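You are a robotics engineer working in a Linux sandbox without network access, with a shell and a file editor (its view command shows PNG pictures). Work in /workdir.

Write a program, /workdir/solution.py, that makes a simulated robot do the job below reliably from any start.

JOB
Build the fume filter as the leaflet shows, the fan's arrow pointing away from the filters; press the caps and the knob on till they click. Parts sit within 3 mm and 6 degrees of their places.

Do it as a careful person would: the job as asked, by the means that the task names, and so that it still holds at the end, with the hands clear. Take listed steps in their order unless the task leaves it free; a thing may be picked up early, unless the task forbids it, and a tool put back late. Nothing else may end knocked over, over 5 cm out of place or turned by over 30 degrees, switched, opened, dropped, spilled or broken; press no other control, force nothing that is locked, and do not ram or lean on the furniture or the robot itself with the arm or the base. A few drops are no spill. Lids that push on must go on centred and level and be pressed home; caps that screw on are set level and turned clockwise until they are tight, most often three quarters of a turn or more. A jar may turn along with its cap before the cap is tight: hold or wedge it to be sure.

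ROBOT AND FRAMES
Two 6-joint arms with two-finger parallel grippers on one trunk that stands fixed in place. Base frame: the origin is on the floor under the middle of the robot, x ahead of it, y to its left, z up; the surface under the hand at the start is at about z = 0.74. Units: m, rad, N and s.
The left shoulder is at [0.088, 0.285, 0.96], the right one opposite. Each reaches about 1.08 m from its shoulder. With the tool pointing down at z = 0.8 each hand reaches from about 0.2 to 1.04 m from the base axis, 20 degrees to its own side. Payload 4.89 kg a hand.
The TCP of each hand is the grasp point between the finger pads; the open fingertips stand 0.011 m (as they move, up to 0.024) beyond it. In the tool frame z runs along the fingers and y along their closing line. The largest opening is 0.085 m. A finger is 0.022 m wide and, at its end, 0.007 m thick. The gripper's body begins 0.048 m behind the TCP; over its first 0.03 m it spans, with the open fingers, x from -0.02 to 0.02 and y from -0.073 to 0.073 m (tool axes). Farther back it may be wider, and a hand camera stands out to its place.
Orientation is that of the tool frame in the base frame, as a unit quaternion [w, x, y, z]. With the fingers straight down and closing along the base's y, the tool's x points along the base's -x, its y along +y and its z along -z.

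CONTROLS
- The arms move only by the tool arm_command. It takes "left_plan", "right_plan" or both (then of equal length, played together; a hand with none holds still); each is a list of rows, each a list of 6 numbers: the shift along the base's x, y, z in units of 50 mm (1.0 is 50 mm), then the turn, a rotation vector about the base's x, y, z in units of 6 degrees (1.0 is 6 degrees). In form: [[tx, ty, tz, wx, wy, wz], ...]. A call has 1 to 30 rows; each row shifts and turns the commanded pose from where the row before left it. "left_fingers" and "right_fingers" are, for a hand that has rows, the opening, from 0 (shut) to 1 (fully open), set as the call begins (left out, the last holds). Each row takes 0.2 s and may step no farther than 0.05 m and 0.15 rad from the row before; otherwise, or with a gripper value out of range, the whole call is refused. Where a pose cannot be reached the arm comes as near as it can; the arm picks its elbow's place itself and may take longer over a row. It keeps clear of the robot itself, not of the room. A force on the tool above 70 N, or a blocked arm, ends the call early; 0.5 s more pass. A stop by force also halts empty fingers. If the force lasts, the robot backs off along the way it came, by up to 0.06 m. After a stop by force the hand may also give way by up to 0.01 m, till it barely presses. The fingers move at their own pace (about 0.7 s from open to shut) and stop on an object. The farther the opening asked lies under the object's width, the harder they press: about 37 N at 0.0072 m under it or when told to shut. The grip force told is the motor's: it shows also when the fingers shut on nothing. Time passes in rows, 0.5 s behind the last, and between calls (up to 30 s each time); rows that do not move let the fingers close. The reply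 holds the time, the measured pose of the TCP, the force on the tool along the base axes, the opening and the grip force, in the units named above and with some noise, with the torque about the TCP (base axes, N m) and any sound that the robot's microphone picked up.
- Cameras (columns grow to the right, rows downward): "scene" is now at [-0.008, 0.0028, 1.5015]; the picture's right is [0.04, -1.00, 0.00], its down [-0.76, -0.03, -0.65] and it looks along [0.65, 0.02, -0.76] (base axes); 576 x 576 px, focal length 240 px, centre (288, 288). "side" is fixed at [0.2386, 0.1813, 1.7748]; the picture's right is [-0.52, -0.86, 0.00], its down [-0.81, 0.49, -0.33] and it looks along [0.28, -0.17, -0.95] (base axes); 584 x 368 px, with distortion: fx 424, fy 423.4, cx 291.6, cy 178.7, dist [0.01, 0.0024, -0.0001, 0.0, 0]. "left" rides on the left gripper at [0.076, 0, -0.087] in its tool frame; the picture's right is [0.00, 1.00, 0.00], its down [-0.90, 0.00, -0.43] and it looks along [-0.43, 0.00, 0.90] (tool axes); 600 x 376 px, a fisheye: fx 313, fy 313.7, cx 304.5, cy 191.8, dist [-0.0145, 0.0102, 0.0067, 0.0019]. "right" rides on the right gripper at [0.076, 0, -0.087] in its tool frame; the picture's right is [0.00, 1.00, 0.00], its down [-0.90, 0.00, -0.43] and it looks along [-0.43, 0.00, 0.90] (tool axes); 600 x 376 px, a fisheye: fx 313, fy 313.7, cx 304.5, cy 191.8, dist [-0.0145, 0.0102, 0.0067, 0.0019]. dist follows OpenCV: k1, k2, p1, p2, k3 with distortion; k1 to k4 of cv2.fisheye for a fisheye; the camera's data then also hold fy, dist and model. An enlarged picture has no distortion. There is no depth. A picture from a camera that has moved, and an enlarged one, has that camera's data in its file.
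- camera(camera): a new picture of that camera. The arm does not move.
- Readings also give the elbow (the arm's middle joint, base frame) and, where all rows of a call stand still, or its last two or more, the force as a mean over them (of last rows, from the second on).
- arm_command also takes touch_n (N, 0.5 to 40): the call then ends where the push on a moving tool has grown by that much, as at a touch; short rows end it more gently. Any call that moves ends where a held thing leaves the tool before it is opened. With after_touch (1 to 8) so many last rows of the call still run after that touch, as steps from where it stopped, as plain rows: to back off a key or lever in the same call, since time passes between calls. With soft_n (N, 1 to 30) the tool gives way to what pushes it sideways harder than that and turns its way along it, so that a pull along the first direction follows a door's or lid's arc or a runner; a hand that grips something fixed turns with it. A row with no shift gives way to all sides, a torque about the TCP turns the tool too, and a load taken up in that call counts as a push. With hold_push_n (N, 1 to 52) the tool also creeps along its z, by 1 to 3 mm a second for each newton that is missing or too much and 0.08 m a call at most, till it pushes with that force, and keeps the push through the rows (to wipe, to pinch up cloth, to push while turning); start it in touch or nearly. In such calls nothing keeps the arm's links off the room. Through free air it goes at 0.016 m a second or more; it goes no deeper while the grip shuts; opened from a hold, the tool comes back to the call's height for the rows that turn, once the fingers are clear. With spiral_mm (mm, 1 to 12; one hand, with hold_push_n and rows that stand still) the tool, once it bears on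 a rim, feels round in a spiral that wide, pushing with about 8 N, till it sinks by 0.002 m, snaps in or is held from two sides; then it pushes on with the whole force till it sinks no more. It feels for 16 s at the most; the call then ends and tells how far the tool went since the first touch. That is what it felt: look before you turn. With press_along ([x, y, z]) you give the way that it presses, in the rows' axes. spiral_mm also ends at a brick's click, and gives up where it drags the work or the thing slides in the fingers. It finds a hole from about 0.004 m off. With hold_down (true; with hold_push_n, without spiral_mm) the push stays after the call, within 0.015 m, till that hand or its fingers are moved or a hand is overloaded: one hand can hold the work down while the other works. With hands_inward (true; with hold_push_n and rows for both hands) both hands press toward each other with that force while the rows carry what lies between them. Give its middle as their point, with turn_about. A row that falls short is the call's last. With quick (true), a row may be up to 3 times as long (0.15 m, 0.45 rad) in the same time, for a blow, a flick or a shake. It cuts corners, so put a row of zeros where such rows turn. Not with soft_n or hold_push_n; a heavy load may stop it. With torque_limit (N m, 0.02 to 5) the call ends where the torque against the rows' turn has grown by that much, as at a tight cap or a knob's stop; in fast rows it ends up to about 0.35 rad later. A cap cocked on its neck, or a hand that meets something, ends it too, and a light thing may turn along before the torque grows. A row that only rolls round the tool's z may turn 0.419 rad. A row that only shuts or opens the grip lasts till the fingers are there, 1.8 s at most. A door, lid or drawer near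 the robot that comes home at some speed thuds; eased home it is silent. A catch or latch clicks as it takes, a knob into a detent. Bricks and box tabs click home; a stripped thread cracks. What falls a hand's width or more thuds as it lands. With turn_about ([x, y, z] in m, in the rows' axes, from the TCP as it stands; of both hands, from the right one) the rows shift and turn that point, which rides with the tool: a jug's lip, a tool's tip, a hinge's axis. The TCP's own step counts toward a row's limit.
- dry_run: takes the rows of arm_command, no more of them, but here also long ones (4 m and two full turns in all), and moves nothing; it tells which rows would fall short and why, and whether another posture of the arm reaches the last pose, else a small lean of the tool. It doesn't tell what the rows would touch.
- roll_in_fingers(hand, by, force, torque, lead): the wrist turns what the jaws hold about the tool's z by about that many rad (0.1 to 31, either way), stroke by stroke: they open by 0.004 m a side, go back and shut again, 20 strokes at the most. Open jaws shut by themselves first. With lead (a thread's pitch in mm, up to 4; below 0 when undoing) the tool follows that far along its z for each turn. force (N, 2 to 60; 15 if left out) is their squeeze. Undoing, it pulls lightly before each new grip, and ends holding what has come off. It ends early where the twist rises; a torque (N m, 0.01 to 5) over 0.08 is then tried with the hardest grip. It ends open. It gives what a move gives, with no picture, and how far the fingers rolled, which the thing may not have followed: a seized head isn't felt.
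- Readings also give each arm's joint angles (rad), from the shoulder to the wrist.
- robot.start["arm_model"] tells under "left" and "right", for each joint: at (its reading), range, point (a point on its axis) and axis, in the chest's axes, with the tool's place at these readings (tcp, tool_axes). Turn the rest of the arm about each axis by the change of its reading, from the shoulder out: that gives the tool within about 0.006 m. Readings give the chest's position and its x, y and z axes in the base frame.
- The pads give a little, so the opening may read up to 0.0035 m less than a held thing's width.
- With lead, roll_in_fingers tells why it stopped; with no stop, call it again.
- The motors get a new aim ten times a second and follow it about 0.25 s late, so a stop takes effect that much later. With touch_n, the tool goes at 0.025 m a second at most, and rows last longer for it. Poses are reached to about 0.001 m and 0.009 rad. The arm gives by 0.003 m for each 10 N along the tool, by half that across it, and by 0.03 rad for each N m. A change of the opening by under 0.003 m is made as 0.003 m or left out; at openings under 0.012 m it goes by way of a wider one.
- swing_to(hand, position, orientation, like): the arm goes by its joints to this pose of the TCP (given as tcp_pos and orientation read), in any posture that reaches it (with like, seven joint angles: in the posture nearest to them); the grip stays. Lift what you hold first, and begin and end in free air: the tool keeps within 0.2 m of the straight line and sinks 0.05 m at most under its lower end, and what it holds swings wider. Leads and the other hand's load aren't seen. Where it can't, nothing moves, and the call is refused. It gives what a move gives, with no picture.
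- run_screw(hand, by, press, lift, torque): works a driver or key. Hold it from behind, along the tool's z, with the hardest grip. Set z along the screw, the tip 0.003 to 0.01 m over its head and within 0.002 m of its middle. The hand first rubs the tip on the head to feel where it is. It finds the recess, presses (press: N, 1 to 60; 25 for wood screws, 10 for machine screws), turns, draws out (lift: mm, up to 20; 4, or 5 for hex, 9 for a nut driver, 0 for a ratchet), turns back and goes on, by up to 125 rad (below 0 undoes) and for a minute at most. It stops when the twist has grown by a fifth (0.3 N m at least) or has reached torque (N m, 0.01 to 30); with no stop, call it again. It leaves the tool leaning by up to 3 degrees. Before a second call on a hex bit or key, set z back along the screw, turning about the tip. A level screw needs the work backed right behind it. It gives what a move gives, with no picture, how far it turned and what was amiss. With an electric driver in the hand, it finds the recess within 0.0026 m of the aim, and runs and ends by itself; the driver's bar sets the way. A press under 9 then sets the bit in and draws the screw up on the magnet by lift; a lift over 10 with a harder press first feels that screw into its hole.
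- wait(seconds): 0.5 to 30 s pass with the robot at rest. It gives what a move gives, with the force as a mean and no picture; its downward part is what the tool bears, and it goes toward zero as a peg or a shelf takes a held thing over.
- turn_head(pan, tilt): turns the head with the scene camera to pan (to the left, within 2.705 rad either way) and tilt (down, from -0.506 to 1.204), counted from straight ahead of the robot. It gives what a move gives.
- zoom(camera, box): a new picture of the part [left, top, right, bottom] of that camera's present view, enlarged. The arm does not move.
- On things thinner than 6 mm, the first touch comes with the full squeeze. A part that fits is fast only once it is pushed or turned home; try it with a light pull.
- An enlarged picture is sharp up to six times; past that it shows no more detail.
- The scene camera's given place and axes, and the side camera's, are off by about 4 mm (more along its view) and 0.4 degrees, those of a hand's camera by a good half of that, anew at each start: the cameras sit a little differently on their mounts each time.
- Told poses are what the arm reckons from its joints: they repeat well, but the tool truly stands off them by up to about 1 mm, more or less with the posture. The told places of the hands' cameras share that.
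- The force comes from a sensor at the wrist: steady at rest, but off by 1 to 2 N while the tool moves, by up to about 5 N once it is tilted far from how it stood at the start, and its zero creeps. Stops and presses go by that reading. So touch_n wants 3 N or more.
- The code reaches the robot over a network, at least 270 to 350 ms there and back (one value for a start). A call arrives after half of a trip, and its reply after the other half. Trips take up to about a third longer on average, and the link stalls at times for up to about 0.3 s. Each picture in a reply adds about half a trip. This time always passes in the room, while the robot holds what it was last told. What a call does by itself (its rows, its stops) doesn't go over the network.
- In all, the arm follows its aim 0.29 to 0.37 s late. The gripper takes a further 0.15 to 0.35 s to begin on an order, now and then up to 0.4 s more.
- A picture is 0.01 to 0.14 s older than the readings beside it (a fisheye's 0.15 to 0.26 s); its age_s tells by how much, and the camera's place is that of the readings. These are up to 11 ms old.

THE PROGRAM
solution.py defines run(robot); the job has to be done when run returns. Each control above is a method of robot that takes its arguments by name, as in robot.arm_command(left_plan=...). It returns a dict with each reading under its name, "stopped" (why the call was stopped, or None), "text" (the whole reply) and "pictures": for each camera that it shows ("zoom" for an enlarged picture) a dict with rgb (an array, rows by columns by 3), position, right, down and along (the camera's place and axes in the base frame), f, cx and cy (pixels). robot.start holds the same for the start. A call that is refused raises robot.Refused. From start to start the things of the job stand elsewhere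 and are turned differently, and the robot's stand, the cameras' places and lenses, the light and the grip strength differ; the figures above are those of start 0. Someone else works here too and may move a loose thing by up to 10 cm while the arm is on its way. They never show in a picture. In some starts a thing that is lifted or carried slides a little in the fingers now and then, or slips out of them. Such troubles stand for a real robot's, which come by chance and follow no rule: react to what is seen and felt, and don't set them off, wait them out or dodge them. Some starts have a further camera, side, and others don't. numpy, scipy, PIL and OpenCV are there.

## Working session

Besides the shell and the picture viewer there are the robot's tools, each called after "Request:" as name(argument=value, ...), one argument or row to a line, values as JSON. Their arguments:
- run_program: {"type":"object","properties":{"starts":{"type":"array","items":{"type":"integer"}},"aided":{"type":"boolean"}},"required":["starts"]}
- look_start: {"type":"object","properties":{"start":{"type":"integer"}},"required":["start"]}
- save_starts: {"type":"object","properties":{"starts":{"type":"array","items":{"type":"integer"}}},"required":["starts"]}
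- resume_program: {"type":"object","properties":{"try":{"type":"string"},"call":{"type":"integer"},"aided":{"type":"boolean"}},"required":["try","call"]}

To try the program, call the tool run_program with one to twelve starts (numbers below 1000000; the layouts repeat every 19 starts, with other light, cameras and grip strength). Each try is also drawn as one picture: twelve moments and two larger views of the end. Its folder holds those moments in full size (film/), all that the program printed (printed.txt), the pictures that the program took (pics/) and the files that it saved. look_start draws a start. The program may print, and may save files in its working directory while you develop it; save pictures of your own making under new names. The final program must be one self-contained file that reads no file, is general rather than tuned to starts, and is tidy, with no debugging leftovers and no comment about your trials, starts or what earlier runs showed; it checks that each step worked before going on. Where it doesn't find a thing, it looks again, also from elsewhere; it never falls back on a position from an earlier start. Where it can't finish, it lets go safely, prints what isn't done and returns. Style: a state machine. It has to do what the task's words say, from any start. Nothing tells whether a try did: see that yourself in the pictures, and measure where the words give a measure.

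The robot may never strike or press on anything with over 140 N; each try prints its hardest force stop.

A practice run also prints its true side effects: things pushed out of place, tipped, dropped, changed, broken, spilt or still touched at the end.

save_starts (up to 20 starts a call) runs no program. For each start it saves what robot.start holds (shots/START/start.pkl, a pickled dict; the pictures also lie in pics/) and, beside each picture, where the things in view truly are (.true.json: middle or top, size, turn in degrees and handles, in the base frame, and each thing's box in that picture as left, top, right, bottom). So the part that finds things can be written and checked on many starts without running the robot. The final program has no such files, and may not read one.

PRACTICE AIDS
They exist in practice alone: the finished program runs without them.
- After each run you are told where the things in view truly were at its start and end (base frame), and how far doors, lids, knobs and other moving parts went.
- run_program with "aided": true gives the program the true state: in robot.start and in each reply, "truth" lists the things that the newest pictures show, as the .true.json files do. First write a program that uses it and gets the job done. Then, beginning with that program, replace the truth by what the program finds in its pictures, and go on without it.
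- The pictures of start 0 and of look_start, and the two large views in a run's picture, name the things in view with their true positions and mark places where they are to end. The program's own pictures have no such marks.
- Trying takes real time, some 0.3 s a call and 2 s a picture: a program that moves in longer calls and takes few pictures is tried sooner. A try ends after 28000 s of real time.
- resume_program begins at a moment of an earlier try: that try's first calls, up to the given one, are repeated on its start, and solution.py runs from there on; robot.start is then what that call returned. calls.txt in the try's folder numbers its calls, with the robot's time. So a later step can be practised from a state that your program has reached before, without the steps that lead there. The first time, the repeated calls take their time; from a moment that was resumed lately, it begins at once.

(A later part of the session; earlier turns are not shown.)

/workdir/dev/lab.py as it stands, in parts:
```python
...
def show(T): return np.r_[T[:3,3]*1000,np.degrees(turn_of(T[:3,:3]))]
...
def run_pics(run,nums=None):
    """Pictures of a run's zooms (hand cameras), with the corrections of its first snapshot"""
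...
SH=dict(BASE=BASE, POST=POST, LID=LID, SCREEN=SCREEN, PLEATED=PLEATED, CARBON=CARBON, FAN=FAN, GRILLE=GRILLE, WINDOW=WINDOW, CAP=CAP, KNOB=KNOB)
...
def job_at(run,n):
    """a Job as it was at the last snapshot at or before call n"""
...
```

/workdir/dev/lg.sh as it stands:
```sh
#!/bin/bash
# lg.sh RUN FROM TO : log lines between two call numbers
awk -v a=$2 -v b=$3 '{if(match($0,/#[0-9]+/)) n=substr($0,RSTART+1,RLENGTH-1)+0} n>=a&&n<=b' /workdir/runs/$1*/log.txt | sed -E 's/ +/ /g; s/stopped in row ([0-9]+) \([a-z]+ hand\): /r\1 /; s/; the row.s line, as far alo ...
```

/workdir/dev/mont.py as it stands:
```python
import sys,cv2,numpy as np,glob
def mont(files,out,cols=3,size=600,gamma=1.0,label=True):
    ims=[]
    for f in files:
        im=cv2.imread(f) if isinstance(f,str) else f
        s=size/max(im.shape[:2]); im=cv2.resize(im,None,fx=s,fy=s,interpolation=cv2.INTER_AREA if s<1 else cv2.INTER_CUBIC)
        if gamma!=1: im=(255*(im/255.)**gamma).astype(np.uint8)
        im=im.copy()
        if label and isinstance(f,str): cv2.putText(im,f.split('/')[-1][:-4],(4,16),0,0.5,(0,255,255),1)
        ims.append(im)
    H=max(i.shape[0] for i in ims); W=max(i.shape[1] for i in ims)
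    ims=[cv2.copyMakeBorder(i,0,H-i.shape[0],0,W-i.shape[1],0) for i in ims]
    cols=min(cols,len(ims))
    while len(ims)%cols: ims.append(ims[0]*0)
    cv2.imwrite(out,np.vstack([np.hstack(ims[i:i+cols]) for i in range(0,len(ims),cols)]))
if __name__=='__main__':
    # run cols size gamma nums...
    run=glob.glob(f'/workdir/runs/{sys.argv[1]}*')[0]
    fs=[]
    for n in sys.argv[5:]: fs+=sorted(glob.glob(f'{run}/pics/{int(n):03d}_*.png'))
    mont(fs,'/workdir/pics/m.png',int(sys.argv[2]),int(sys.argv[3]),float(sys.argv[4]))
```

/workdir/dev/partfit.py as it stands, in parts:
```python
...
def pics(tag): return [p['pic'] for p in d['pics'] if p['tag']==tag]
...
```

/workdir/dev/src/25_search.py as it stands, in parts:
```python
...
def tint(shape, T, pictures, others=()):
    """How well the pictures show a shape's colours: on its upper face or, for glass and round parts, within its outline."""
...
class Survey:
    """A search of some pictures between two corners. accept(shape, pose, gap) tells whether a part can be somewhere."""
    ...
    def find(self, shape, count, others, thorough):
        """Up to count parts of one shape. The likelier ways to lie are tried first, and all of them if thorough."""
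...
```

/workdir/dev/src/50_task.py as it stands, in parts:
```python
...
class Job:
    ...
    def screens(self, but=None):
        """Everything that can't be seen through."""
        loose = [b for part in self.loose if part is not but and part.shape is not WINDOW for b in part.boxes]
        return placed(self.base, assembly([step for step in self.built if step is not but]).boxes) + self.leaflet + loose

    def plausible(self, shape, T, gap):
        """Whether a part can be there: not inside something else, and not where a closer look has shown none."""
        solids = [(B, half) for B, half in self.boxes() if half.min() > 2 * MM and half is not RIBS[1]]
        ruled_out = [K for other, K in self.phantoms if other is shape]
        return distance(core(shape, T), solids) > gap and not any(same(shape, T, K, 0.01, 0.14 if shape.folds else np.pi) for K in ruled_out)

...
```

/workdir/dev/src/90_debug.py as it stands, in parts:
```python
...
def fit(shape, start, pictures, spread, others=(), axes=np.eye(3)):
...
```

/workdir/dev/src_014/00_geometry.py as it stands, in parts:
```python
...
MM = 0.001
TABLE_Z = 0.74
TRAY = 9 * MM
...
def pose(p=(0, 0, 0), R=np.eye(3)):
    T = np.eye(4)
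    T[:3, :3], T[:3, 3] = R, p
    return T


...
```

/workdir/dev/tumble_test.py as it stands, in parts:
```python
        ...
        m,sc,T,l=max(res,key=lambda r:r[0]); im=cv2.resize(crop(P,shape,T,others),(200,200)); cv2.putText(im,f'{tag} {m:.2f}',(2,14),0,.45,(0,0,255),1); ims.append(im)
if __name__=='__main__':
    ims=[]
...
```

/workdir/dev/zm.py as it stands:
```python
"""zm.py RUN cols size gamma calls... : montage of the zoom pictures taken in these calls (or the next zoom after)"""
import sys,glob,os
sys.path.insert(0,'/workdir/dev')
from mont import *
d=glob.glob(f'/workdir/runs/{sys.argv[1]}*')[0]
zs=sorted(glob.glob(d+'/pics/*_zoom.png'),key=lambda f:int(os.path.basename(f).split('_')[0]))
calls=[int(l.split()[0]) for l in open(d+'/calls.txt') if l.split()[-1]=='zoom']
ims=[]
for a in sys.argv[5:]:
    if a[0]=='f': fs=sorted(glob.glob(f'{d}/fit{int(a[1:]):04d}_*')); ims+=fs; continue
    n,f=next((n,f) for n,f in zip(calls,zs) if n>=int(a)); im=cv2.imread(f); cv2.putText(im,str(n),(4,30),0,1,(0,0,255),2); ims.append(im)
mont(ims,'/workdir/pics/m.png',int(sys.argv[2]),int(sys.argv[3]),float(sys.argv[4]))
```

```bash
cd /workdir && for s in 97 99 103 104 107 108 109 110; do echo "== $s"; grep -n "INJECT\|^recover\|stock" runs/016_start$s/log.txt | cut -c1-260 | tail -12; done
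```

```text
== 97
23:   stock [769. -11. 740.] new: fan 0.78 [661, 306, 789, 0, 0, 90] | carbon cassette 0.78 [661, 376, 789, 0, 0, -90] | carbon cassette 0.76 [796, 206, 789, 0, 0, -90] | dust screen 0.84 [661, 236, 789, 0, 0, -90] | lid 0.84 [636, -306, 763, 0, 0, 86] | end g
38:    INJECT 8
39:recover [0 post] #48 142s cpu 42 height 123.3 at [ 842. -109.  916. -125. -129.   -1.]
45:   stock [ 842. -109.  916.] new: post 0.76 [916, -119, 750, -65, -75, 75] gone: []
323:    INJECT 9
324:recover [5 pleated filter] #215 558s cpu 85 height 123.3 at [ 789.   29.  915.    0.    0.   92.]
330:   stock [ 789.   29.  915.] new: dust screen 0.76 [767, 67, 792, 124, -120, 11] | pleated filter 0.84 [784, 42, 796, 118, -114, 33] gone: []
336:   stock [ 767.   67.  792.] new: dust screen 0.64 [766, 73, 789, 0, 0, -88] gone: []
342:   stock [ 766.   73.  789.] new:  gone: []
348:   stock [ 750.  299.  740.] new: knob 0.59 [569, 117, 748, 0, 0, 0] gone: ['knob']
355:   stock [ 750. -321.  740.] new:  gone: []
362:   stock [720. -11. 740.] new: dust screen 0.81 [767, 67, 793, -8, -9, -88] gone: []
== 99
24:   stock [ 719.   28.  740.] new: fan 0.80 [559, 355, 789, 0, 0, 90] | carbon cassette 0.77 [694, 254, 789, 0, 0, -90] | carbon cassette 0.75 [559, 425, 789, 0, 0, -90] | dust screen 0.85 [559, 284, 789, 0, 0, -90] | lid 0.85 [522, -275, 763, 0, 0, 89] | en
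195:    INJECT 2
196:recover [3 post] #132 332s cpu 54 height 116.6 at [ 683.  125.  909.    0.    0.   94.]
203:   stock [ 683.  125.  909.] new: post 0.89 [681, 124, 790, 0, 0, 5] | knob 0.63 [668, 179, 751, -70, -69, -70] gone: ['knob']
267:    INJECT 3
268:recover [4 dust screen] #176 446s cpu 68 height 123.2 at [ 648.  191.  915.    0.    0.   92.]
274:   stock [ 648.  191.  915.] new:  gone: []
280:   stock [ 700.  336.  740.] new: knob 0.60 [667, 178, 751, 68, -70, 68] gone: ['knob']
287:   stock [ 700. -284.  740.] new:  gone: []
294:   stock [ 670.   26.  740.] new: knob 0.52 [667, 178, 751, -71, -68, -71] gone: ['knob']
300:   stock [ 698.  337.  739.] new: dust screen 0.48 [594, 240, 791, -60, -77, 57] | knob 0.63 [667, 179, 751, 71, -68, 71] gone: ['knob']
320:   stock [ 595.  235.  790.] new: knob 1.01 [398, 403, 772, -8, -90, -8] gone: ['knob']
== 103
243:    INJECT 10
244:recover [3 post] #168 458s cpu 88 height 113.8 at [706.  90. 906. -81.  71. -83.]
250:   stock [ 706.   90.  906.] new: post 0.70 [737, 60, 769, -8, -89, -13] gone: []
388:    INJECT 3
389:recover [5 pleated filter] #257 681s cpu 112 height 23.6 at [710.  52. 816.   0.  -0.  86.]
692:    INJECT 14
693:recover [12 side window] #427 1060s cpu 131 height 123.3 at [615.  20. 916.   0.  -0. 177.]
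700:   stock [ 615.   20.  916.] new: side window 0.98 [622, 48, 798, -11, 1, -1] gone: []
809:    INJECT 7
810:recover [14 cap] #499 1235s cpu 140 height 36.1 at [761. 111. 883.   0.   0. -19.]
823:   stock [ 763.  109.  847.] new: cap 0.72 [747, 200, 747, -180, 0, 0] gone: []
922:   stock [ 594.  404.  756.] new: cap 0.80 [534, 388, 756, 0, 0, 0] gone: []
== 104
23:   stock [654. -69. 740.] new: fan 0.74 [569, 266, 789, 0, 0, 88] | carbon cassette 0.73 [571, 336, 789, 0, 0, 88] | carbon cassette 0.68 [702, 162, 789, 0, 0, 89] | dust screen 0.78 [567, 196, 789, 0, 0, -92] | lid 0.74 [524, -352, 763, 0, 0, 86] | end gri
53:    INJECT 1
54:recover [0 post] #56 157s cpu 39 height 116.3 at [ 704. -169.  909.   -0.    0.   90.]
70:   stock [ 705. -168.  793.] new: post 0.61 [656, -166, 767, 45, 80, 28] gone: []
== 107
1016:    INJECT 7
1017:recover [15 cap] #622 1576s cpu 203 height 34.4 at [657. 202. 882.  -0.   0. -28.]
1023:   stock [ 657.  202.  882.] new: cap 0.77 [618, 247, 756, 0, 0, 0] gone: []
1043:   stock [ 619.  247.  756.] new: cap 0.76 [681, 216, 756, 0, 0, 0] gone: []
1197:    INJECT 2
1198:recover [18 knob] #732 1852s cpu 224 height 30.2 at [559. -27. 801.  -0.  -0.  -0.]
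1212:   stock [559. -27. 771.] new: knob 0.58 [718, -2, 857, -18, -89, -18] gone: []
1222:   stock [718.  -2. 857.] new: knob 0.62 [570, 64, 851, -127, 0, -127] gone: []
1233:   stock [ 570.   64.  851.] new: knob 0.45 [545, -12, 768, 0, 0, 0] gone: []
1244:   stock [545. -12. 768.] new: knob 0.90 [716, -39, 857, -18, -89, -18] gone: []
1254:   stock [716. -39. 857.] new: knob 1.04 [569, 40, 849, -127, -1, -127] gone: []
1264:   stock [ 569.   40.  849.] new:  gone: []
== 108
541:    INJECT 2
542:recover [9 end grille] #341 834s cpu 113 height 123.4 at [700. 291. 916.  -0.   0.  89.]
548:   stock [ 700.  291.  916.] new: end grille 0.77 [696, 371, 790, 0, 0, -90] gone: []
667:    INJECT 27
668:recover [11 side window] #416 1018s cpu 135 height 122.0 at [706. -45. 914.  -0.  -0. 176.]
674:   stock [706. -45. 914.] new: side window 0.77 [677, -231, 742, -69, -69, -69] gone: []
733:   stock [ 677. -231.  742.] new:  gone: []
739:   stock [ 677. -356.  740.] new:  gone: []
746:   stock [647. -46. 740.] new: side window 0.49 [536, 186, 742, -69, -69, -69] gone: []
771:   stock [ 538.  182.  742.] new: cap 0.69 [556, 264, 756, 0, 0, 0] gone: ['cap']
777:   stock [ 676.  266.  739.] new:  gone: []
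784:   stock [ 676. -354.  739.] new:  gone: []
== 109
23:   stock [749. -74. 740.] new: fan 0.72 [660, 257, 789, 0, 0, 90] | carbon cassette 0.74 [795, 157, 789, 0, 0, -90] | carbon cassette 0.72 [660, 327, 789, 0, 0, -90] | dust screen 0.77 [661, 187, 789, 0, 0, -90] | lid 0.88 [631, -368, 763, 0, 0, 85] | end g
239:    INJECT 4
240:recover [4 dust screen] #157 398s cpu 46 height 122.8 at [719.  22. 914.  -0.   0.  93.]
246:   stock [ 719.   22.  914.] new: dust screen 0.69 [669, 60, 773, -99, -106, -38] gone: []
308:    INJECT 5
309:recover [5 pleated filter] #201 518s cpu 60 height 123.5 at [ 786.   38.  915.    0.    0.   98.]
315:   stock [ 786.   38.  915.] new: pleated filter 0.73 [786, 87, 759, 82, -74, 70] gone: []
321:   stock [ 786.   87.  759.] new:  gone: []
327:   stock [ 730.  219.  740.] new:  gone: []
334:   stock [ 730. -401.  740.] new:  gone: []
341:   stock [700. -91. 740.] new: pleated filter 0.65 [786, 87, 760, -56, -65, -69] gone: []
347:   stock [ 786.   87.  760.] new:  gone: []
== 110
817:    INJECT 0
818:recover [15 cap] #493 1232s cpu 151 height 38.9 at [760. -12. 886.   0.  -0. -22.]
832:   stock [760. -12. 847.] new: cap 0.51 [758, -9, 850, -1, 0, 0] gone: []
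842:   stock [758.  -9. 850.] new:  gone: []
891:   stock [ 480.  459.  769.] new:  gone: []
897:   stock [ 701.  404.  740.] new: cap 0.62 [458, 210, 747, 0, 0, 0] gone: []
912:    INJECT 18
913:recover [16 cap] #558 1415s cpu 178 height 35.2 at [684. 199. 882.   0.  -0.  -7.]
926:   stock [ 686.  199.  848.] new: cap 0.55 [716, 226, 748, -71, -68, -71] gone: []
936:   stock [ 716.  226.  748.] new:  gone: []
943:   stock [ 701. -216.  740.] new:  gone: []
950:   stock [ 671.   94.  740.] new: cap 0.46 [716, 225, 747, 0, 0, 0] | cap 0.46 [704, 220, 768, -116, -22, -116] gone: []
```

```bash
cd /workdir && dev/lg.sh 016_start97 205 400 200 | grep -v "^ #" | head -70; python3 dev/zm.py 016_start97 3 500 0.8 216 218 220 223 226 228
```

```text
 fit#205 assembly s=2 q=0.67 [ 0.16 0.21 -0.04 0.02 0.01 0.02]
 fit#205 dust screen s=0.6 q=0.96 [-0.37 -0.07 -0.09 0. -0.11 -0.18]
 fit#205 dust screen s=1 q=0.97 [-0.12 -0.08 -5.45 -0.03 -0.33 -0.19]
choose [5 pleated filter] #205 538s cpu 82 
inspect [5 pleated filter] #205 538s cpu 84 
 fit#207 pleated filter s=4 q=0.84 [ 0.84 -0.85 -1.04 0.35 -0.25 -0.15]
 merit=0.84
approach [5 pleated filter] #207 544s cpu 85 left cost 0.7 final True tilt 0 at [ 777. 327. 789. 0. 0. 111.]
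 settled 0 [ 0.28 -0.44 0. ] [ 0.36 -0.05 0.09]
grip [5 pleated filter] #209 552s cpu 85 
carry [5 pleated filter] #212 558s cpu 85 
 INJECT 9
recover [5 pleated filter] #215 558s cpu 85 height 123.3 at [ 789. 29. 915. 0. 0. 92.]
search [5 pleated filter] #216 566s cpu 85 
 stock [ 789. 29. 915.] new: dust screen 0.76 [767, 67, 792, 124, -120, 11] | pleated filter 0.84 [784, 42, 796, 118, -114, 33] gone: []
choose [4 dust screen] #222 581s cpu 104 
search [4 dust screen] #222 581s cpu 110 
 stock [ 767. 67. 792.] new: dust screen 0.64 [766, 73, 789, 0, 0, -88] gone: []
choose [4 dust screen] #228 620s cpu 119 
search [4 dust screen] #228 620s cpu 125 
 stock [ 766. 73. 789.] new: gone: []
choose [4 dust screen] #234 650s cpu 134 
search [4 dust screen] #234 650s cpu 134 
 stock [ 750. 299. 740.] new: knob 0.59 [569, 117, 748, 0, 0, 0] gone: ['knob']
choose [4 dust screen] #240 674s cpu 157 
search [4 dust screen] #240 674s cpu 157 
 stock [ 750. -321. 740.] new: gone: []
choose [4 dust screen] #247 714s cpu 165 
search [4 dust screen] #247 714s cpu 165 
 stock [720. -11. 740.] new: dust screen 0.81 [767, 67, 793, -8, -9, -88] gone: []
choose [4 dust screen] #254 743s cpu 167 
finish [4 dust screen] #254 743s cpu 173 
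```

View /workdir/pics/m.png

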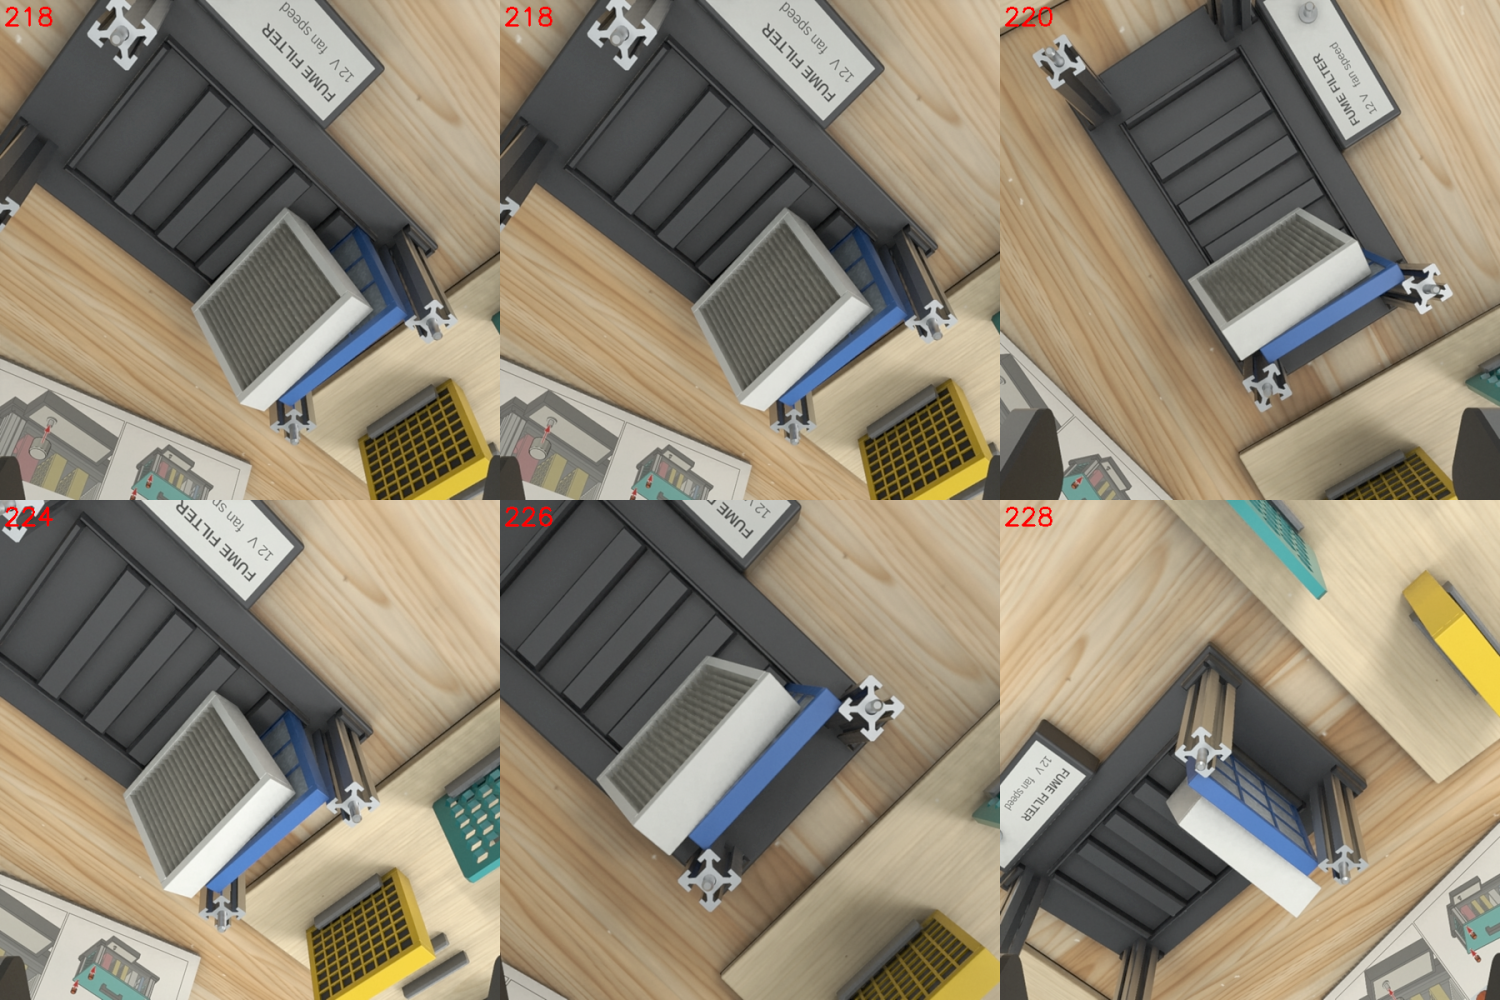

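```bash
cd /workdir && dev/lg.sh 016_start99 295 400 200 | head -40; python3 dev/zm.py 016_start99 3 500 0.8 178 180 182 296 298 300
```

```text
Traceback (most recent call last):
  File "/workdir/dev/zm.py", line 11, in <module>
    n,f=next((n,f) for n,f in zip(calls,zs) if n>=int(a)); im=cv2.imread(f); cv2.putText(im,str(n),(4,30),0,1,(0,0,255),2); ims.append(im)
        ~~~~^^^^^^^^^^^^^^^^^^^^^^^^^^^^^^^^^^^^^^^^^^^^^
StopIteration
```

View /workdir/pics/m.png

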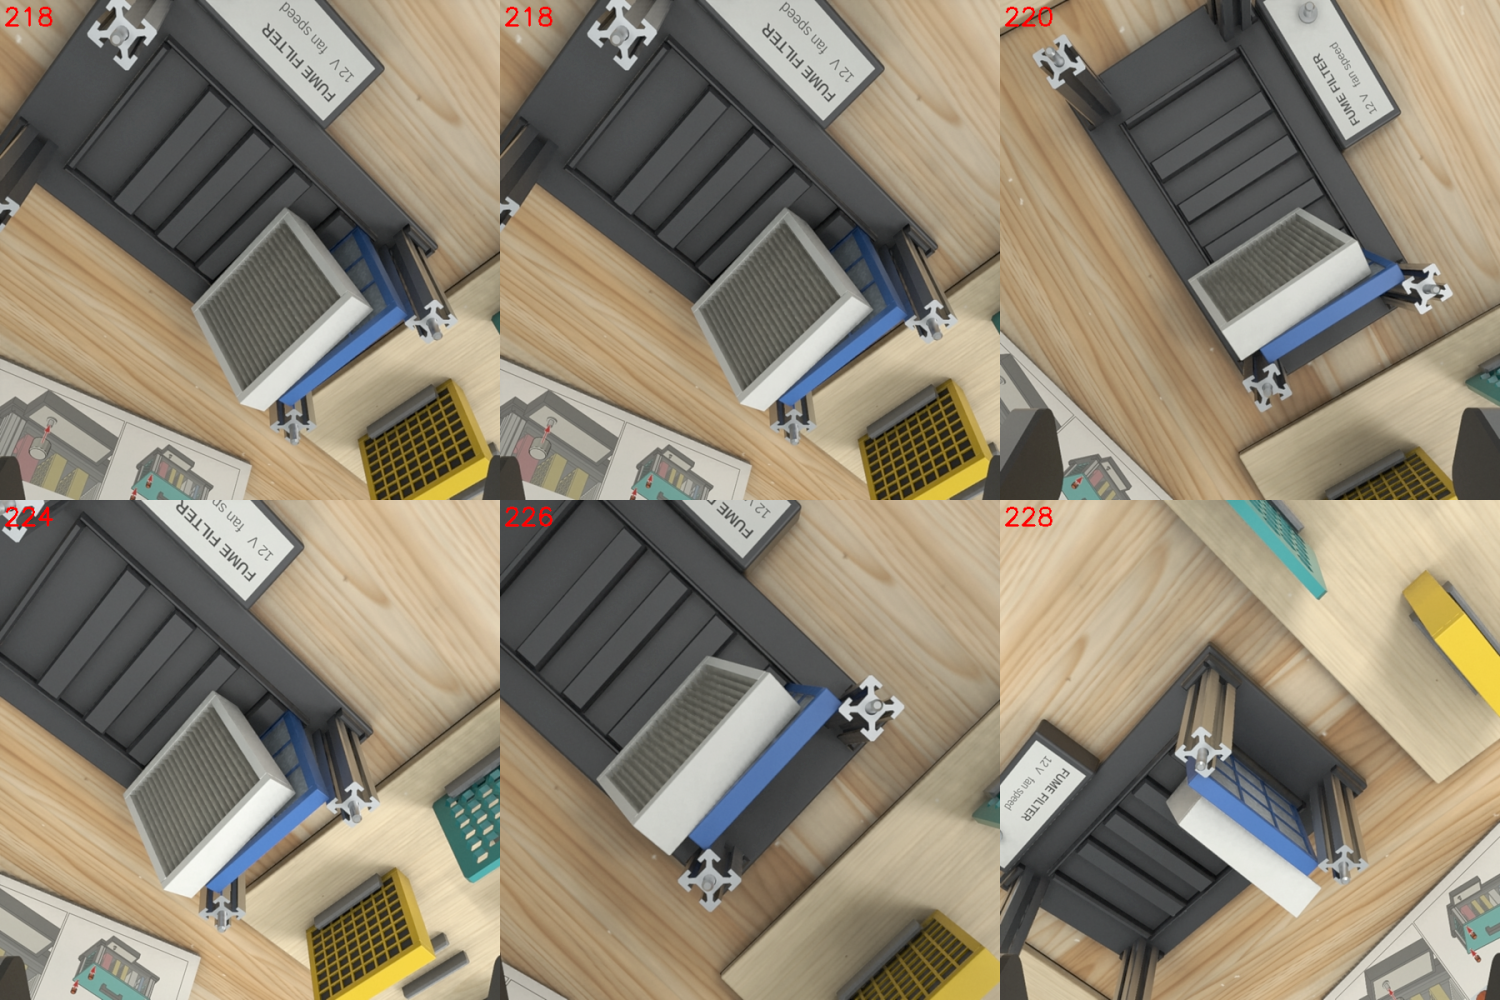

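```bash
cd /workdir && dev/lg.sh 016_start99 205 400 200 | head -40; python3 dev/zm.py 016_start99 3 500 0.8 178 180 182 204 206 208
```

```text
 #206 583s l 11r fingers=1.0 [ 740.2 338. 1093. ] F [ 0.1 0.1 -0.8] o 84.6 
 #208 588s l 19r fingers=1.0 [ 684. 468.1 1106.4] F [ 1.3 0.1 -0.8] o 84.6 
 stock [ 698. 337. 739.] new: dust screen 0.48 [594, 240, 791, -60, -77, 57] | knob 0.63 [667, 179, 751, 71, -68, 71] gone: ['knob']
choose [4 dust screen] #209 588s cpu 144 
inspect [4 dust screen] #209 588s cpu 151 
 #210 621s l 19r fingers=1.0 [ 621.8 208.8 907.4] F [ 2.1 0.5 -0.4] o 84.6 
 fit#211 dust screen s=4 q=0.81 [ 1.25 -4.17 -0.11 0.06 -0.11 -0.71]
 merit=0.81
approach [4 dust screen] #211 621s cpu 158 left cost 6.2 final Hand tilt 15 at [ 595. 235. 790. 79. 59. 80.]
 #212 632s l 8r fingers=0.25 [ 593.2 215.1 868.8] F [ 2.3 -0.2 -0.1] o 21.1 
 settled 0 [ 0.15 0.21 -0.03] [-0.01 0.12 -0.19]
 #213 635s l 10r touch_n=5 [ 593.3 224.3 834.6] F [ 2.6 -0.8 0.2] o 21.1 
grip [4 dust screen] #213 635s cpu 158 
 #214 642s l 5r fingers=0.0 [ 593.3 222.1 835.6] F [ 2.2 -6.6 2.4] o 16.0 
 #215 643s l 1r [ 593.3 222.1 835.6] F [ 2.4 -6.6 1.9] o 16.0 
 #216 646s l 5r fingers=0.26 [ 593.3 222.1 835.6] F [ 2.2 0.5 0.5] o 22.2 
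 #217 648s l 1r [ 593.3 222.1 835.6] F [ 2.7 0.4 0.5] o 22.2 
 #218 649s l 3r [ 592.9 214.2 873.2] F [ 2.2 -0.4 -0.1] o 22.2 
search [4 dust screen] #218 649s cpu 158 
 #219 653s l 13r fingers=1.0 [ 523. 158.9 1043.7] F [ 2. 0.3 -0.1] o 85.0 
 #221 657s l 14r fingers=1.0 [ 637.3 235.6 1025.4] F [ 0.8 0.6 -0.7] o 85.0 
 #223 662s l 14r fingers=1.0 [ 524.5 313.4 1043.3] F [ 1.6 0.4 0.1] o 85.0 
 stock [ 595. 235. 790.] new: knob 1.01 [398, 403, 772, -8, -90, -8] gone: ['knob']
choose [4 dust screen] #224 662s cpu 184 
finish [4 dust screen] #224 662s cpu 184 
 #225 692s l 13r [ 350.4 443.2 1170.5] F [ 1.3 0.3 -0.4] o 85.0 
```

View /workdir/pics/m.png

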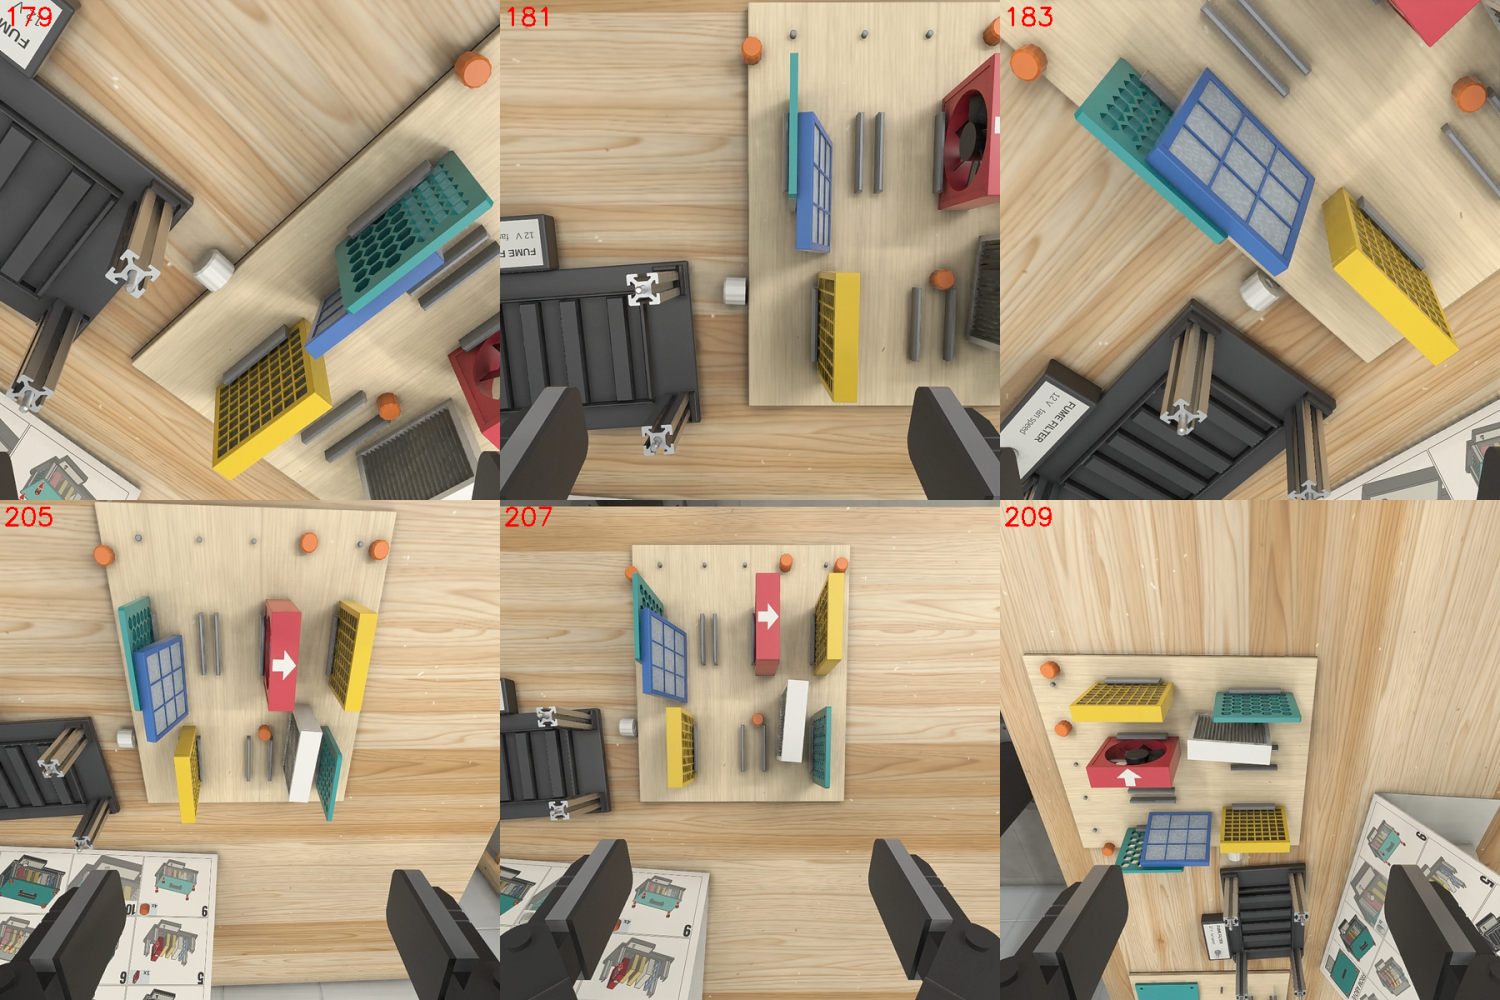

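```bash
cd /workdir && cat > dev/replay.py <<'EOF'
"""replay.py RUN FIRSTCALL SHAPE cx cy [reach] : runs the finder on the three views after a call, printing the candidates"""
from lab import *
import time
def setup(run,n):
    job=job_at(run,n); pics,_=run_pics(run,range(n,n+12)); ks=sorted(pics)[:3]
    return job,[pics[k] for k in ks],ks
if __name__=='__main__':
    run,n,shape=sys.argv[1],int(sys.argv[2]),SH[sys.argv[3]]; c=np.array([float(sys.argv[4]),float(sys.argv[5]),740])*MM
    job,P,ks=setup(run,n); print(ks)
    if len(sys.argv)>6: job.loose=[p for p in job.loose if p.shape is not shape or np.linalg.norm(p.pose[:2,3]-np.array([float(x) for x in sys.argv[6].split(',')])*MM)>.02]
    else: job.loose=[p for p in job.loose if p.shape is not shape]
    import lab
    g=Survey.find.__globals__; _s=g['sight']
    def s(shape,start,pictures,spread,others):
        T,m=_s(shape,start,pictures,spread,others); print(' sight',show(T).round(),round(m,2),'support',round(fit(shape,T,pictures,(.3,)*6,others)[1],2),'tint',round(tint(shape,T,pictures,others),2),'ok',job.plausible(shape,T,0)); return T,m
    g['sight']=s
    def acc(shape,T,gap):
        ok=job.plausible(shape,T,gap)
        if not ok and gap<0: print(' refused',show(T).round())
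        return ok
    t=time.time(); found=Survey(P,c[:2]-.19,c[:2]+.19,TABLE_Z+np.array([TRAY,0,.02]),acc).find(shape,1,job.screens(),True)
    print([(p.merit,show(p.pose)) for p in found],time.time()-t)
EOF
dev/py dev/replay.py 016_start99 177 SCREEN 648 191
```

```text
[179, 181, 183]
 sight [592. 230. 787.   3.   6. -90.] 0.48 support 0.47 tint 0.99 ok False
 sight [623. 230. 785.   5.   3. -91.] 0.22 support 0.36 tint 0.48 ok False
 sight [568. 223. 785.  -5.  -5. -90.] 0.35 support 0.37 tint 0.77 ok False
 sight [592. 230. 786.   3.   5. -90.] 0.5 support 0.5 tint 1.0 ok False
 sight [627. 229. 785.   4.  -4.  88.] 0.23 support 0.38 tint 0.49 ok False
 sight [564. 230. 784.   3.   4. -90.] 0.4 support 0.45 tint 0.69 ok False
 sight [594. 224. 805.  -0.  -0.  89.] 0.14 support 0.4 tint 0.29 ok False
 sight [592. 229. 785.  75. -68. -71.] 0.46 support 0.45 tint 0.89 ok False
 sight [567. 230. 786.  72. -67. -73.] 0.32 support 0.4 tint 0.63 ok False
 sight [596. 229. 781.  71. -68. -72.] 0.47 support 0.48 tint 1.0 ok False
 sight [624. 229. 784.  73. -68. -73.] 0.24 support 0.4 tint 0.47 ok False
 sight [567. 230. 781.  71. -68. -72.] 0.42 support 0.47 tint 0.71 ok False
 sight [591. 234. 798.  73. -70. -69.] 0.24 support 0.46 tint 0.43 ok True
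 sight [593. 238. 788.  14. -14.  89.] 0.71 support 0.71 tint 1.0 ok False
 sight [711.  68. 759. -65. -72. -68.] 0.05 support 0.55 tint 0.07 ok True
 sight [713.  38. 759. -74.  67.  70.] 0.05 support 0.55 tint 0.08 ok True
 sight [561. 224. 790.   4.   4. -90.] 0.1 support 0.57 tint 0.14 ok False
 sight [ 692.   57.  802.  120.    1. -129.] 0.05 support 0.41 tint 0.09 ok True
[] 8.587567329406738
```

```bash
cd /workdir && dev/lg.sh 016_start108 416 480 170 | grep -v "^ #" | head -50; python3 dev/zm.py 016_start108 4 400 0.8 418 420 422 f424 455 457 459 462
```

```text
recover [11 side window] #416 1018s cpu 135 height 122.0 at [706. -45. 914. -0. -0. 176.]
search [11 side window] #417 1030s cpu 135 
 stock [706. -45. 914.] new: side window 0.77 [677, -231, 742, -69, -69, -69] gone: []
choose [11 side window] #423 1045s cpu 146 
inspect [11 side window] #423 1045s cpu 147 
 fit#425 side window s=4 q=0.59 [-0.83 1.79 0.15 -1.09 -0.08 0.28]
 merit=0.73
approach [11 side window] #425 1063s cpu 147 right cost 0.3 final True tilt 0 at [ 742. -324. 790. 0. -0. 1.]
 settled 0 [ 0.26 -0.06 0.5 ] [-0.08 -0.08 0.09]
grip [11 side window] #427 1070s cpu 147 
carry [11 side window] #430 1076s cpu 147 
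 fit#434 assembly s=6 q=0.70 [ 0.03 -0.01 -0.08 0.01 0.02 0.05]
align [11 side window] #434 1085s cpu 147 
 fit#437 assembly s=1.5 q=0.73 [ 0.06 0.01 0.31 0.02 0.02 0.01]
 fit#439 assembly s=2 q=0.55 [-0.31 2.33 -0.62 -0.05 0.08 -0.18]
 fit#439 side window s=0.6 q=0.65 [ 0.79 0.19 0. -0.13 0.12 -0.14]
 fit#439 side window s=4 q=0.65 [ 0.84 0.17 -0. -0.13 0.17 -0.14]
 fit#439 side window s=4 q=0.65 [ 0.8 0.15 -6.99 -0.13 0.17 -0.13]
 fit#439 side window s=4 q=0.65 [ 0.75 0.14 -13.97 -0.12 0.17 -0.13]
 settled 1 [-0.05 -0.14 0.06] [-0.28 0.07 0.1 ]
insert [11 side window] #441 1098s cpu 148 height 94.1
release [11 side window] #444 1106s cpu 148 height 21.1
check [11 side window] #447 1112s cpu 148 
 fit#451 assembly s=2 q=0.74 [-0.04 0.44 -0.52 0.03 0.01 -0.01]
 fit#452 assembly s=2 q=0.54 [-0.21 1.9 -0.13 -0.05 0.07 -0.17]
 fit#452 side window s=0.6 q=0.75 [ 0.33 -0.02 0.02 -0.19 0.11 -0.04]
 fit#452 side window s=1 q=0.76 [ 0.29 -0.02 -4.97 -0.24 0.17 -0.05]
 fit#452 side window s=1 q=0.63 [ 0.18 -0.65 -10.34 -0.66 0.31 -0.06]
 fit#452 side window s=1 q=0.50 [ 0.22 0.3 -11.32 1.34 0.12 0.04]
 fit#452 side window s=1 q=0.37 [ 0.17 0.45 0.65 -0.4 -0.16 -0.1 ]
choose [12 side window] #452 1118s cpu 148 
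inspect [12 side window] #453 1125s cpu 150 
 fit#455 side window s=4 q=0.48 [ 2.53 0.26 0.16 -0.3 -0.84 -0.2 ]
 merit=0.48
search [12 side window] #455 1129s cpu 150 
 stock [ 677. -231. 742.] new: gone: []
choose [12 side window] #461 1142s cpu 159 
search [12 side window] #461 1142s cpu 159 
 stock [ 677. -356. 740.] new: gone: []
choose [12 side window] #467 1164s cpu 169 
search [12 side window] #467 1164s cpu 169 
 stock [647. -46. 740.] new: side window 0.49 [536, 186, 742, -69, -69, -69] gone: []
choose [12 side window] #474 1193s cpu 192 
inspect [12 side window] #474 1193s cpu 193 
 fit#476 side window s=4 q=0.60 [ 2.16 -4.41 0.51 -0.15 1.56 -0.15]
 merit=0.57
approach [12 side window] #476 1221s cpu 195 left cost 6.7 final Hand tilt 0 at [538. 182. 742. 69. -69. 69.]
 settled 0 [ 0.14 0.43 0.1 ] [ 0. 0.23 -0.07]
choose [12 side window] #480 1235s cpu 195 
```

View /workdir/pics/m.png

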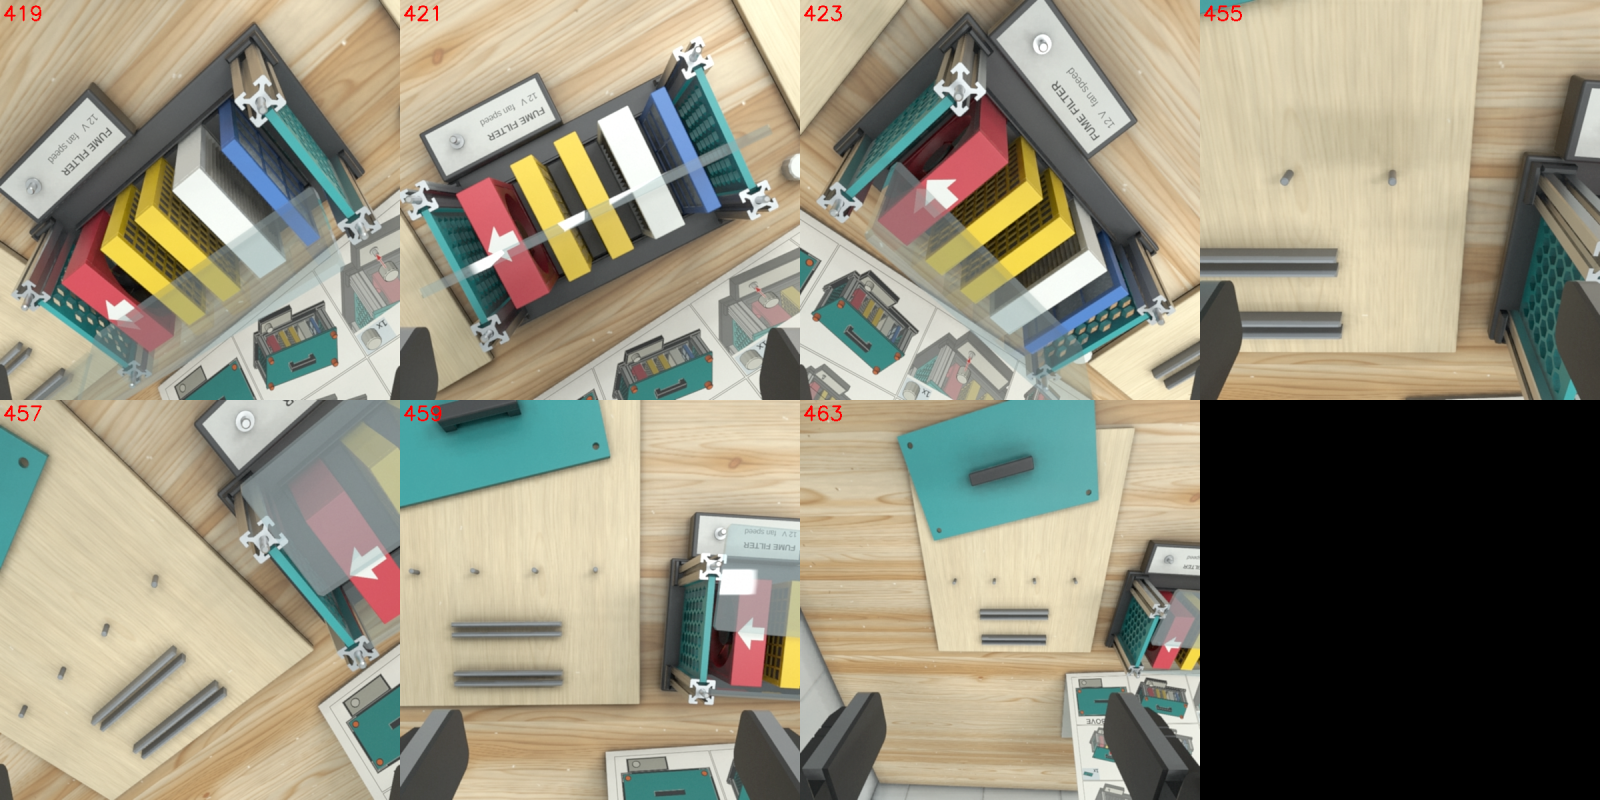

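```bash
cd /workdir && dev/lg.sh 016_start104 56 130 150 | grep -v "^ #" | head -60; python3 dev/zm.py 016_start104 4 400 0.8 66 68 70 f72 f81 f84 f85 
```

```text
recover [0 post] #56 157s cpu 39 height 116.3 at [ 704. -169. 909. -0. 0. 90.]
check [0 post] #57 164s cpu 39 
 fit#61 assembly s=2 q=0.77 [ 0.23 0.05 0.05 0.01 0.01 0.19]
 fit#61 post s=0.6 q=0.22 [-0.38 -1.11 -0.03 0.02 -0.07 0.51]
 fit#61 post s=1 q=0.25 [ 0.13 -2.02 -0.28 0.94 -0.69 0.78]
 fit#61 post s=1 q=0.19 [ 0.57 1.36 2.32 -1.64 0.18 -0.94]
 fit#61 post s=1 q=0.24 [ 0.64 0.47 4. -0.11 0.17 -1.55]
 fit#61 post s=1 q=0.18 [-0.27 0.41 0.97 0.13 0.57 -0.44]
search [0 post] #61 171s cpu 39 
 stock [ 705. -168. 793.] new: post 0.61 [656, -166, 767, 45, 80, 28] gone: []
choose [0 post] #67 184s cpu 51 
inspect [0 post] #67 184s cpu 56 
 fit#69 post s=4 q=0.83 [ 0.73 0. -0.04 0.03 0.01 -0.41]
 merit=0.83
approach [0 post] #69 205s cpu 57 right cost 2.2 final True tilt 0 at [ 633. -389. 790. 0. -0. 91.]
 settled 0 [ 0.48 -0.05 0.1 ] [ 0.23 0.12 -0.17]
grip [0 post] #71 213s cpu 57 
carry [0 post] #74 219s cpu 57 
 fit#77 assembly s=6 q=0.84 [ 0.32 0.12 -0.35 0. 0.01 -0.01]
 fit#77 post s=0.6 q=0.82 [-0.17 1.01 -0. 0.65 0.05 -0. ]
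 fit#77 post s=4 q=0.82 [-0.25 1.02 0.13 0.65 0.09 -0. ]
 fit#77 post s=4 q=0.81 [-0.31 1.01 -6.71 0.65 0.15 -0.01]
 fit#77 post s=4 q=0.81 [ -0.39 1. -13.52 0.65 0.21 -0.01]
align [0 post] #77 223s cpu 57 
 fit#80 assembly s=1.5 q=0.85 [ 0.18 -0.15 -0.09 -0. 0.01 0.01]
 fit#80 post s=0.6 q=0.83 [-0.11 -0.02 -0.08 0.03 0.07 -0.02]
 fit#80 post s=4 q=0.82 [-0.12 -0.01 -0.06 0.05 0.09 -0.04]
 fit#80 post s=4 q=0.78 [-1.38 0.32 -5.16 -0.24 0.71 0.11]
 fit#80 post s=4 q=0.45 [-2.03 0.42 -3.69 -0.1 -1.31 0.08]
 settled 0 [-0.12 -0.03 0.46] [ 0.01 0. 0.14]
insert [0 post] #81 229s cpu 57 height 108.7
 fit#84 post s=0.6 q=0.79 [-0. -0.27 0.08 -0.01 0.05 -0.01]
 fit#84 post s=4 q=0.80 [-0.2 -0.3 0.38 0.03 0.13 -0.02]
 fit#84 post s=4 q=0.80 [-0.38 -0.24 -6.37 0.04 0.19 -0.02]
 fit#84 post s=4 q=0.37 [-0.12 -0.26 -4.84 0.03 -0.24 -0.01]
carry [0 post] #85 240s cpu 57 height 111.3
 fit#88 assembly s=6 q=0.77 [-0.37 -0.14 0.05 -0. 0.01 -0.1 ]
 fit#88 post s=0.6 q=0.87 [ 0.1 0.01 -0.08 -0.24 -0.01 0.01]
 fit#88 post s=4 q=0.88 [ 0.24 0. -0.31 -0.23 -0.08 0.03]
 fit#88 post s=4 q=0.84 [-0.03 0.09 -6.94 -0.18 0.04 0.02]
 fit#88 post s=4 q=0.37 [ 0.84 -0.04 4.04 -0.06 0.66 -0.01]
align [0 post] #88 243s cpu 57 
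 fit#91 assembly s=1.5 q=0.85 [ 0.19 0.05 -0.07 0. 0.02 0. ]
 fit#91 post s=0.6 q=0.81 [-0.04 0.26 0.13 0.03 -0. 0. ]
 fit#91 post s=4 q=0.81 [-0.18 0.27 0.35 0.02 0.07 0. ]
 fit#91 post s=4 q=0.81 [-0.27 0.33 -6.48 0.02 0.13 0. ]
 fit#91 post s=4 q=0.76 [ -1.55 0.65 -11.5 -0.24 0.77 0.13]
 settled 2 [-0.14 0.1 0.44] [-0.12 0.05 0.12]
insert [0 post] #94 254s cpu 57 height 108.6
 fit#97 post s=0.6 q=0.73 [ 0.18 -0.04 0.13 -0.01 0.06 -0.01]
 fit#97 post s=4 q=0.80 [-3.78 0.08 2.89 -0.16 -2.05 0.04]
 fit#97 post s=4 q=0.79 [-1.97 0.3 -5.13 -0.36 -0.8 0.08]
 fit#97 post s=4 q=0.80 [ -4.09 0.13 -10.7 -0.15 -1.99 0.05]
carry [0 post] #98 266s cpu 58 height 111.4
 fit#101 assembly s=6 q=0.84 [-0.38 0.02 0.1 0. 0.02 -0. ]
 fit#101 post s=0.6 q=0.72 [ 0. 0.05 -0.08 -0.09 0.02 0.02]
 fit#101 post s=4 q=0.80 [ 3.79 -0.09 -2.71 0.06 2.03 -0.03]
 fit#101 post s=4 q=0.76 [ 2.68 0.2 -7.64 -0.22 2.71 0.08]
 fit#101 post s=4 q=0.44 [ 2.24 0.27 -5.77 -0.09 1.19 0.07]
align [0 post] #101 269s cpu 58 
```

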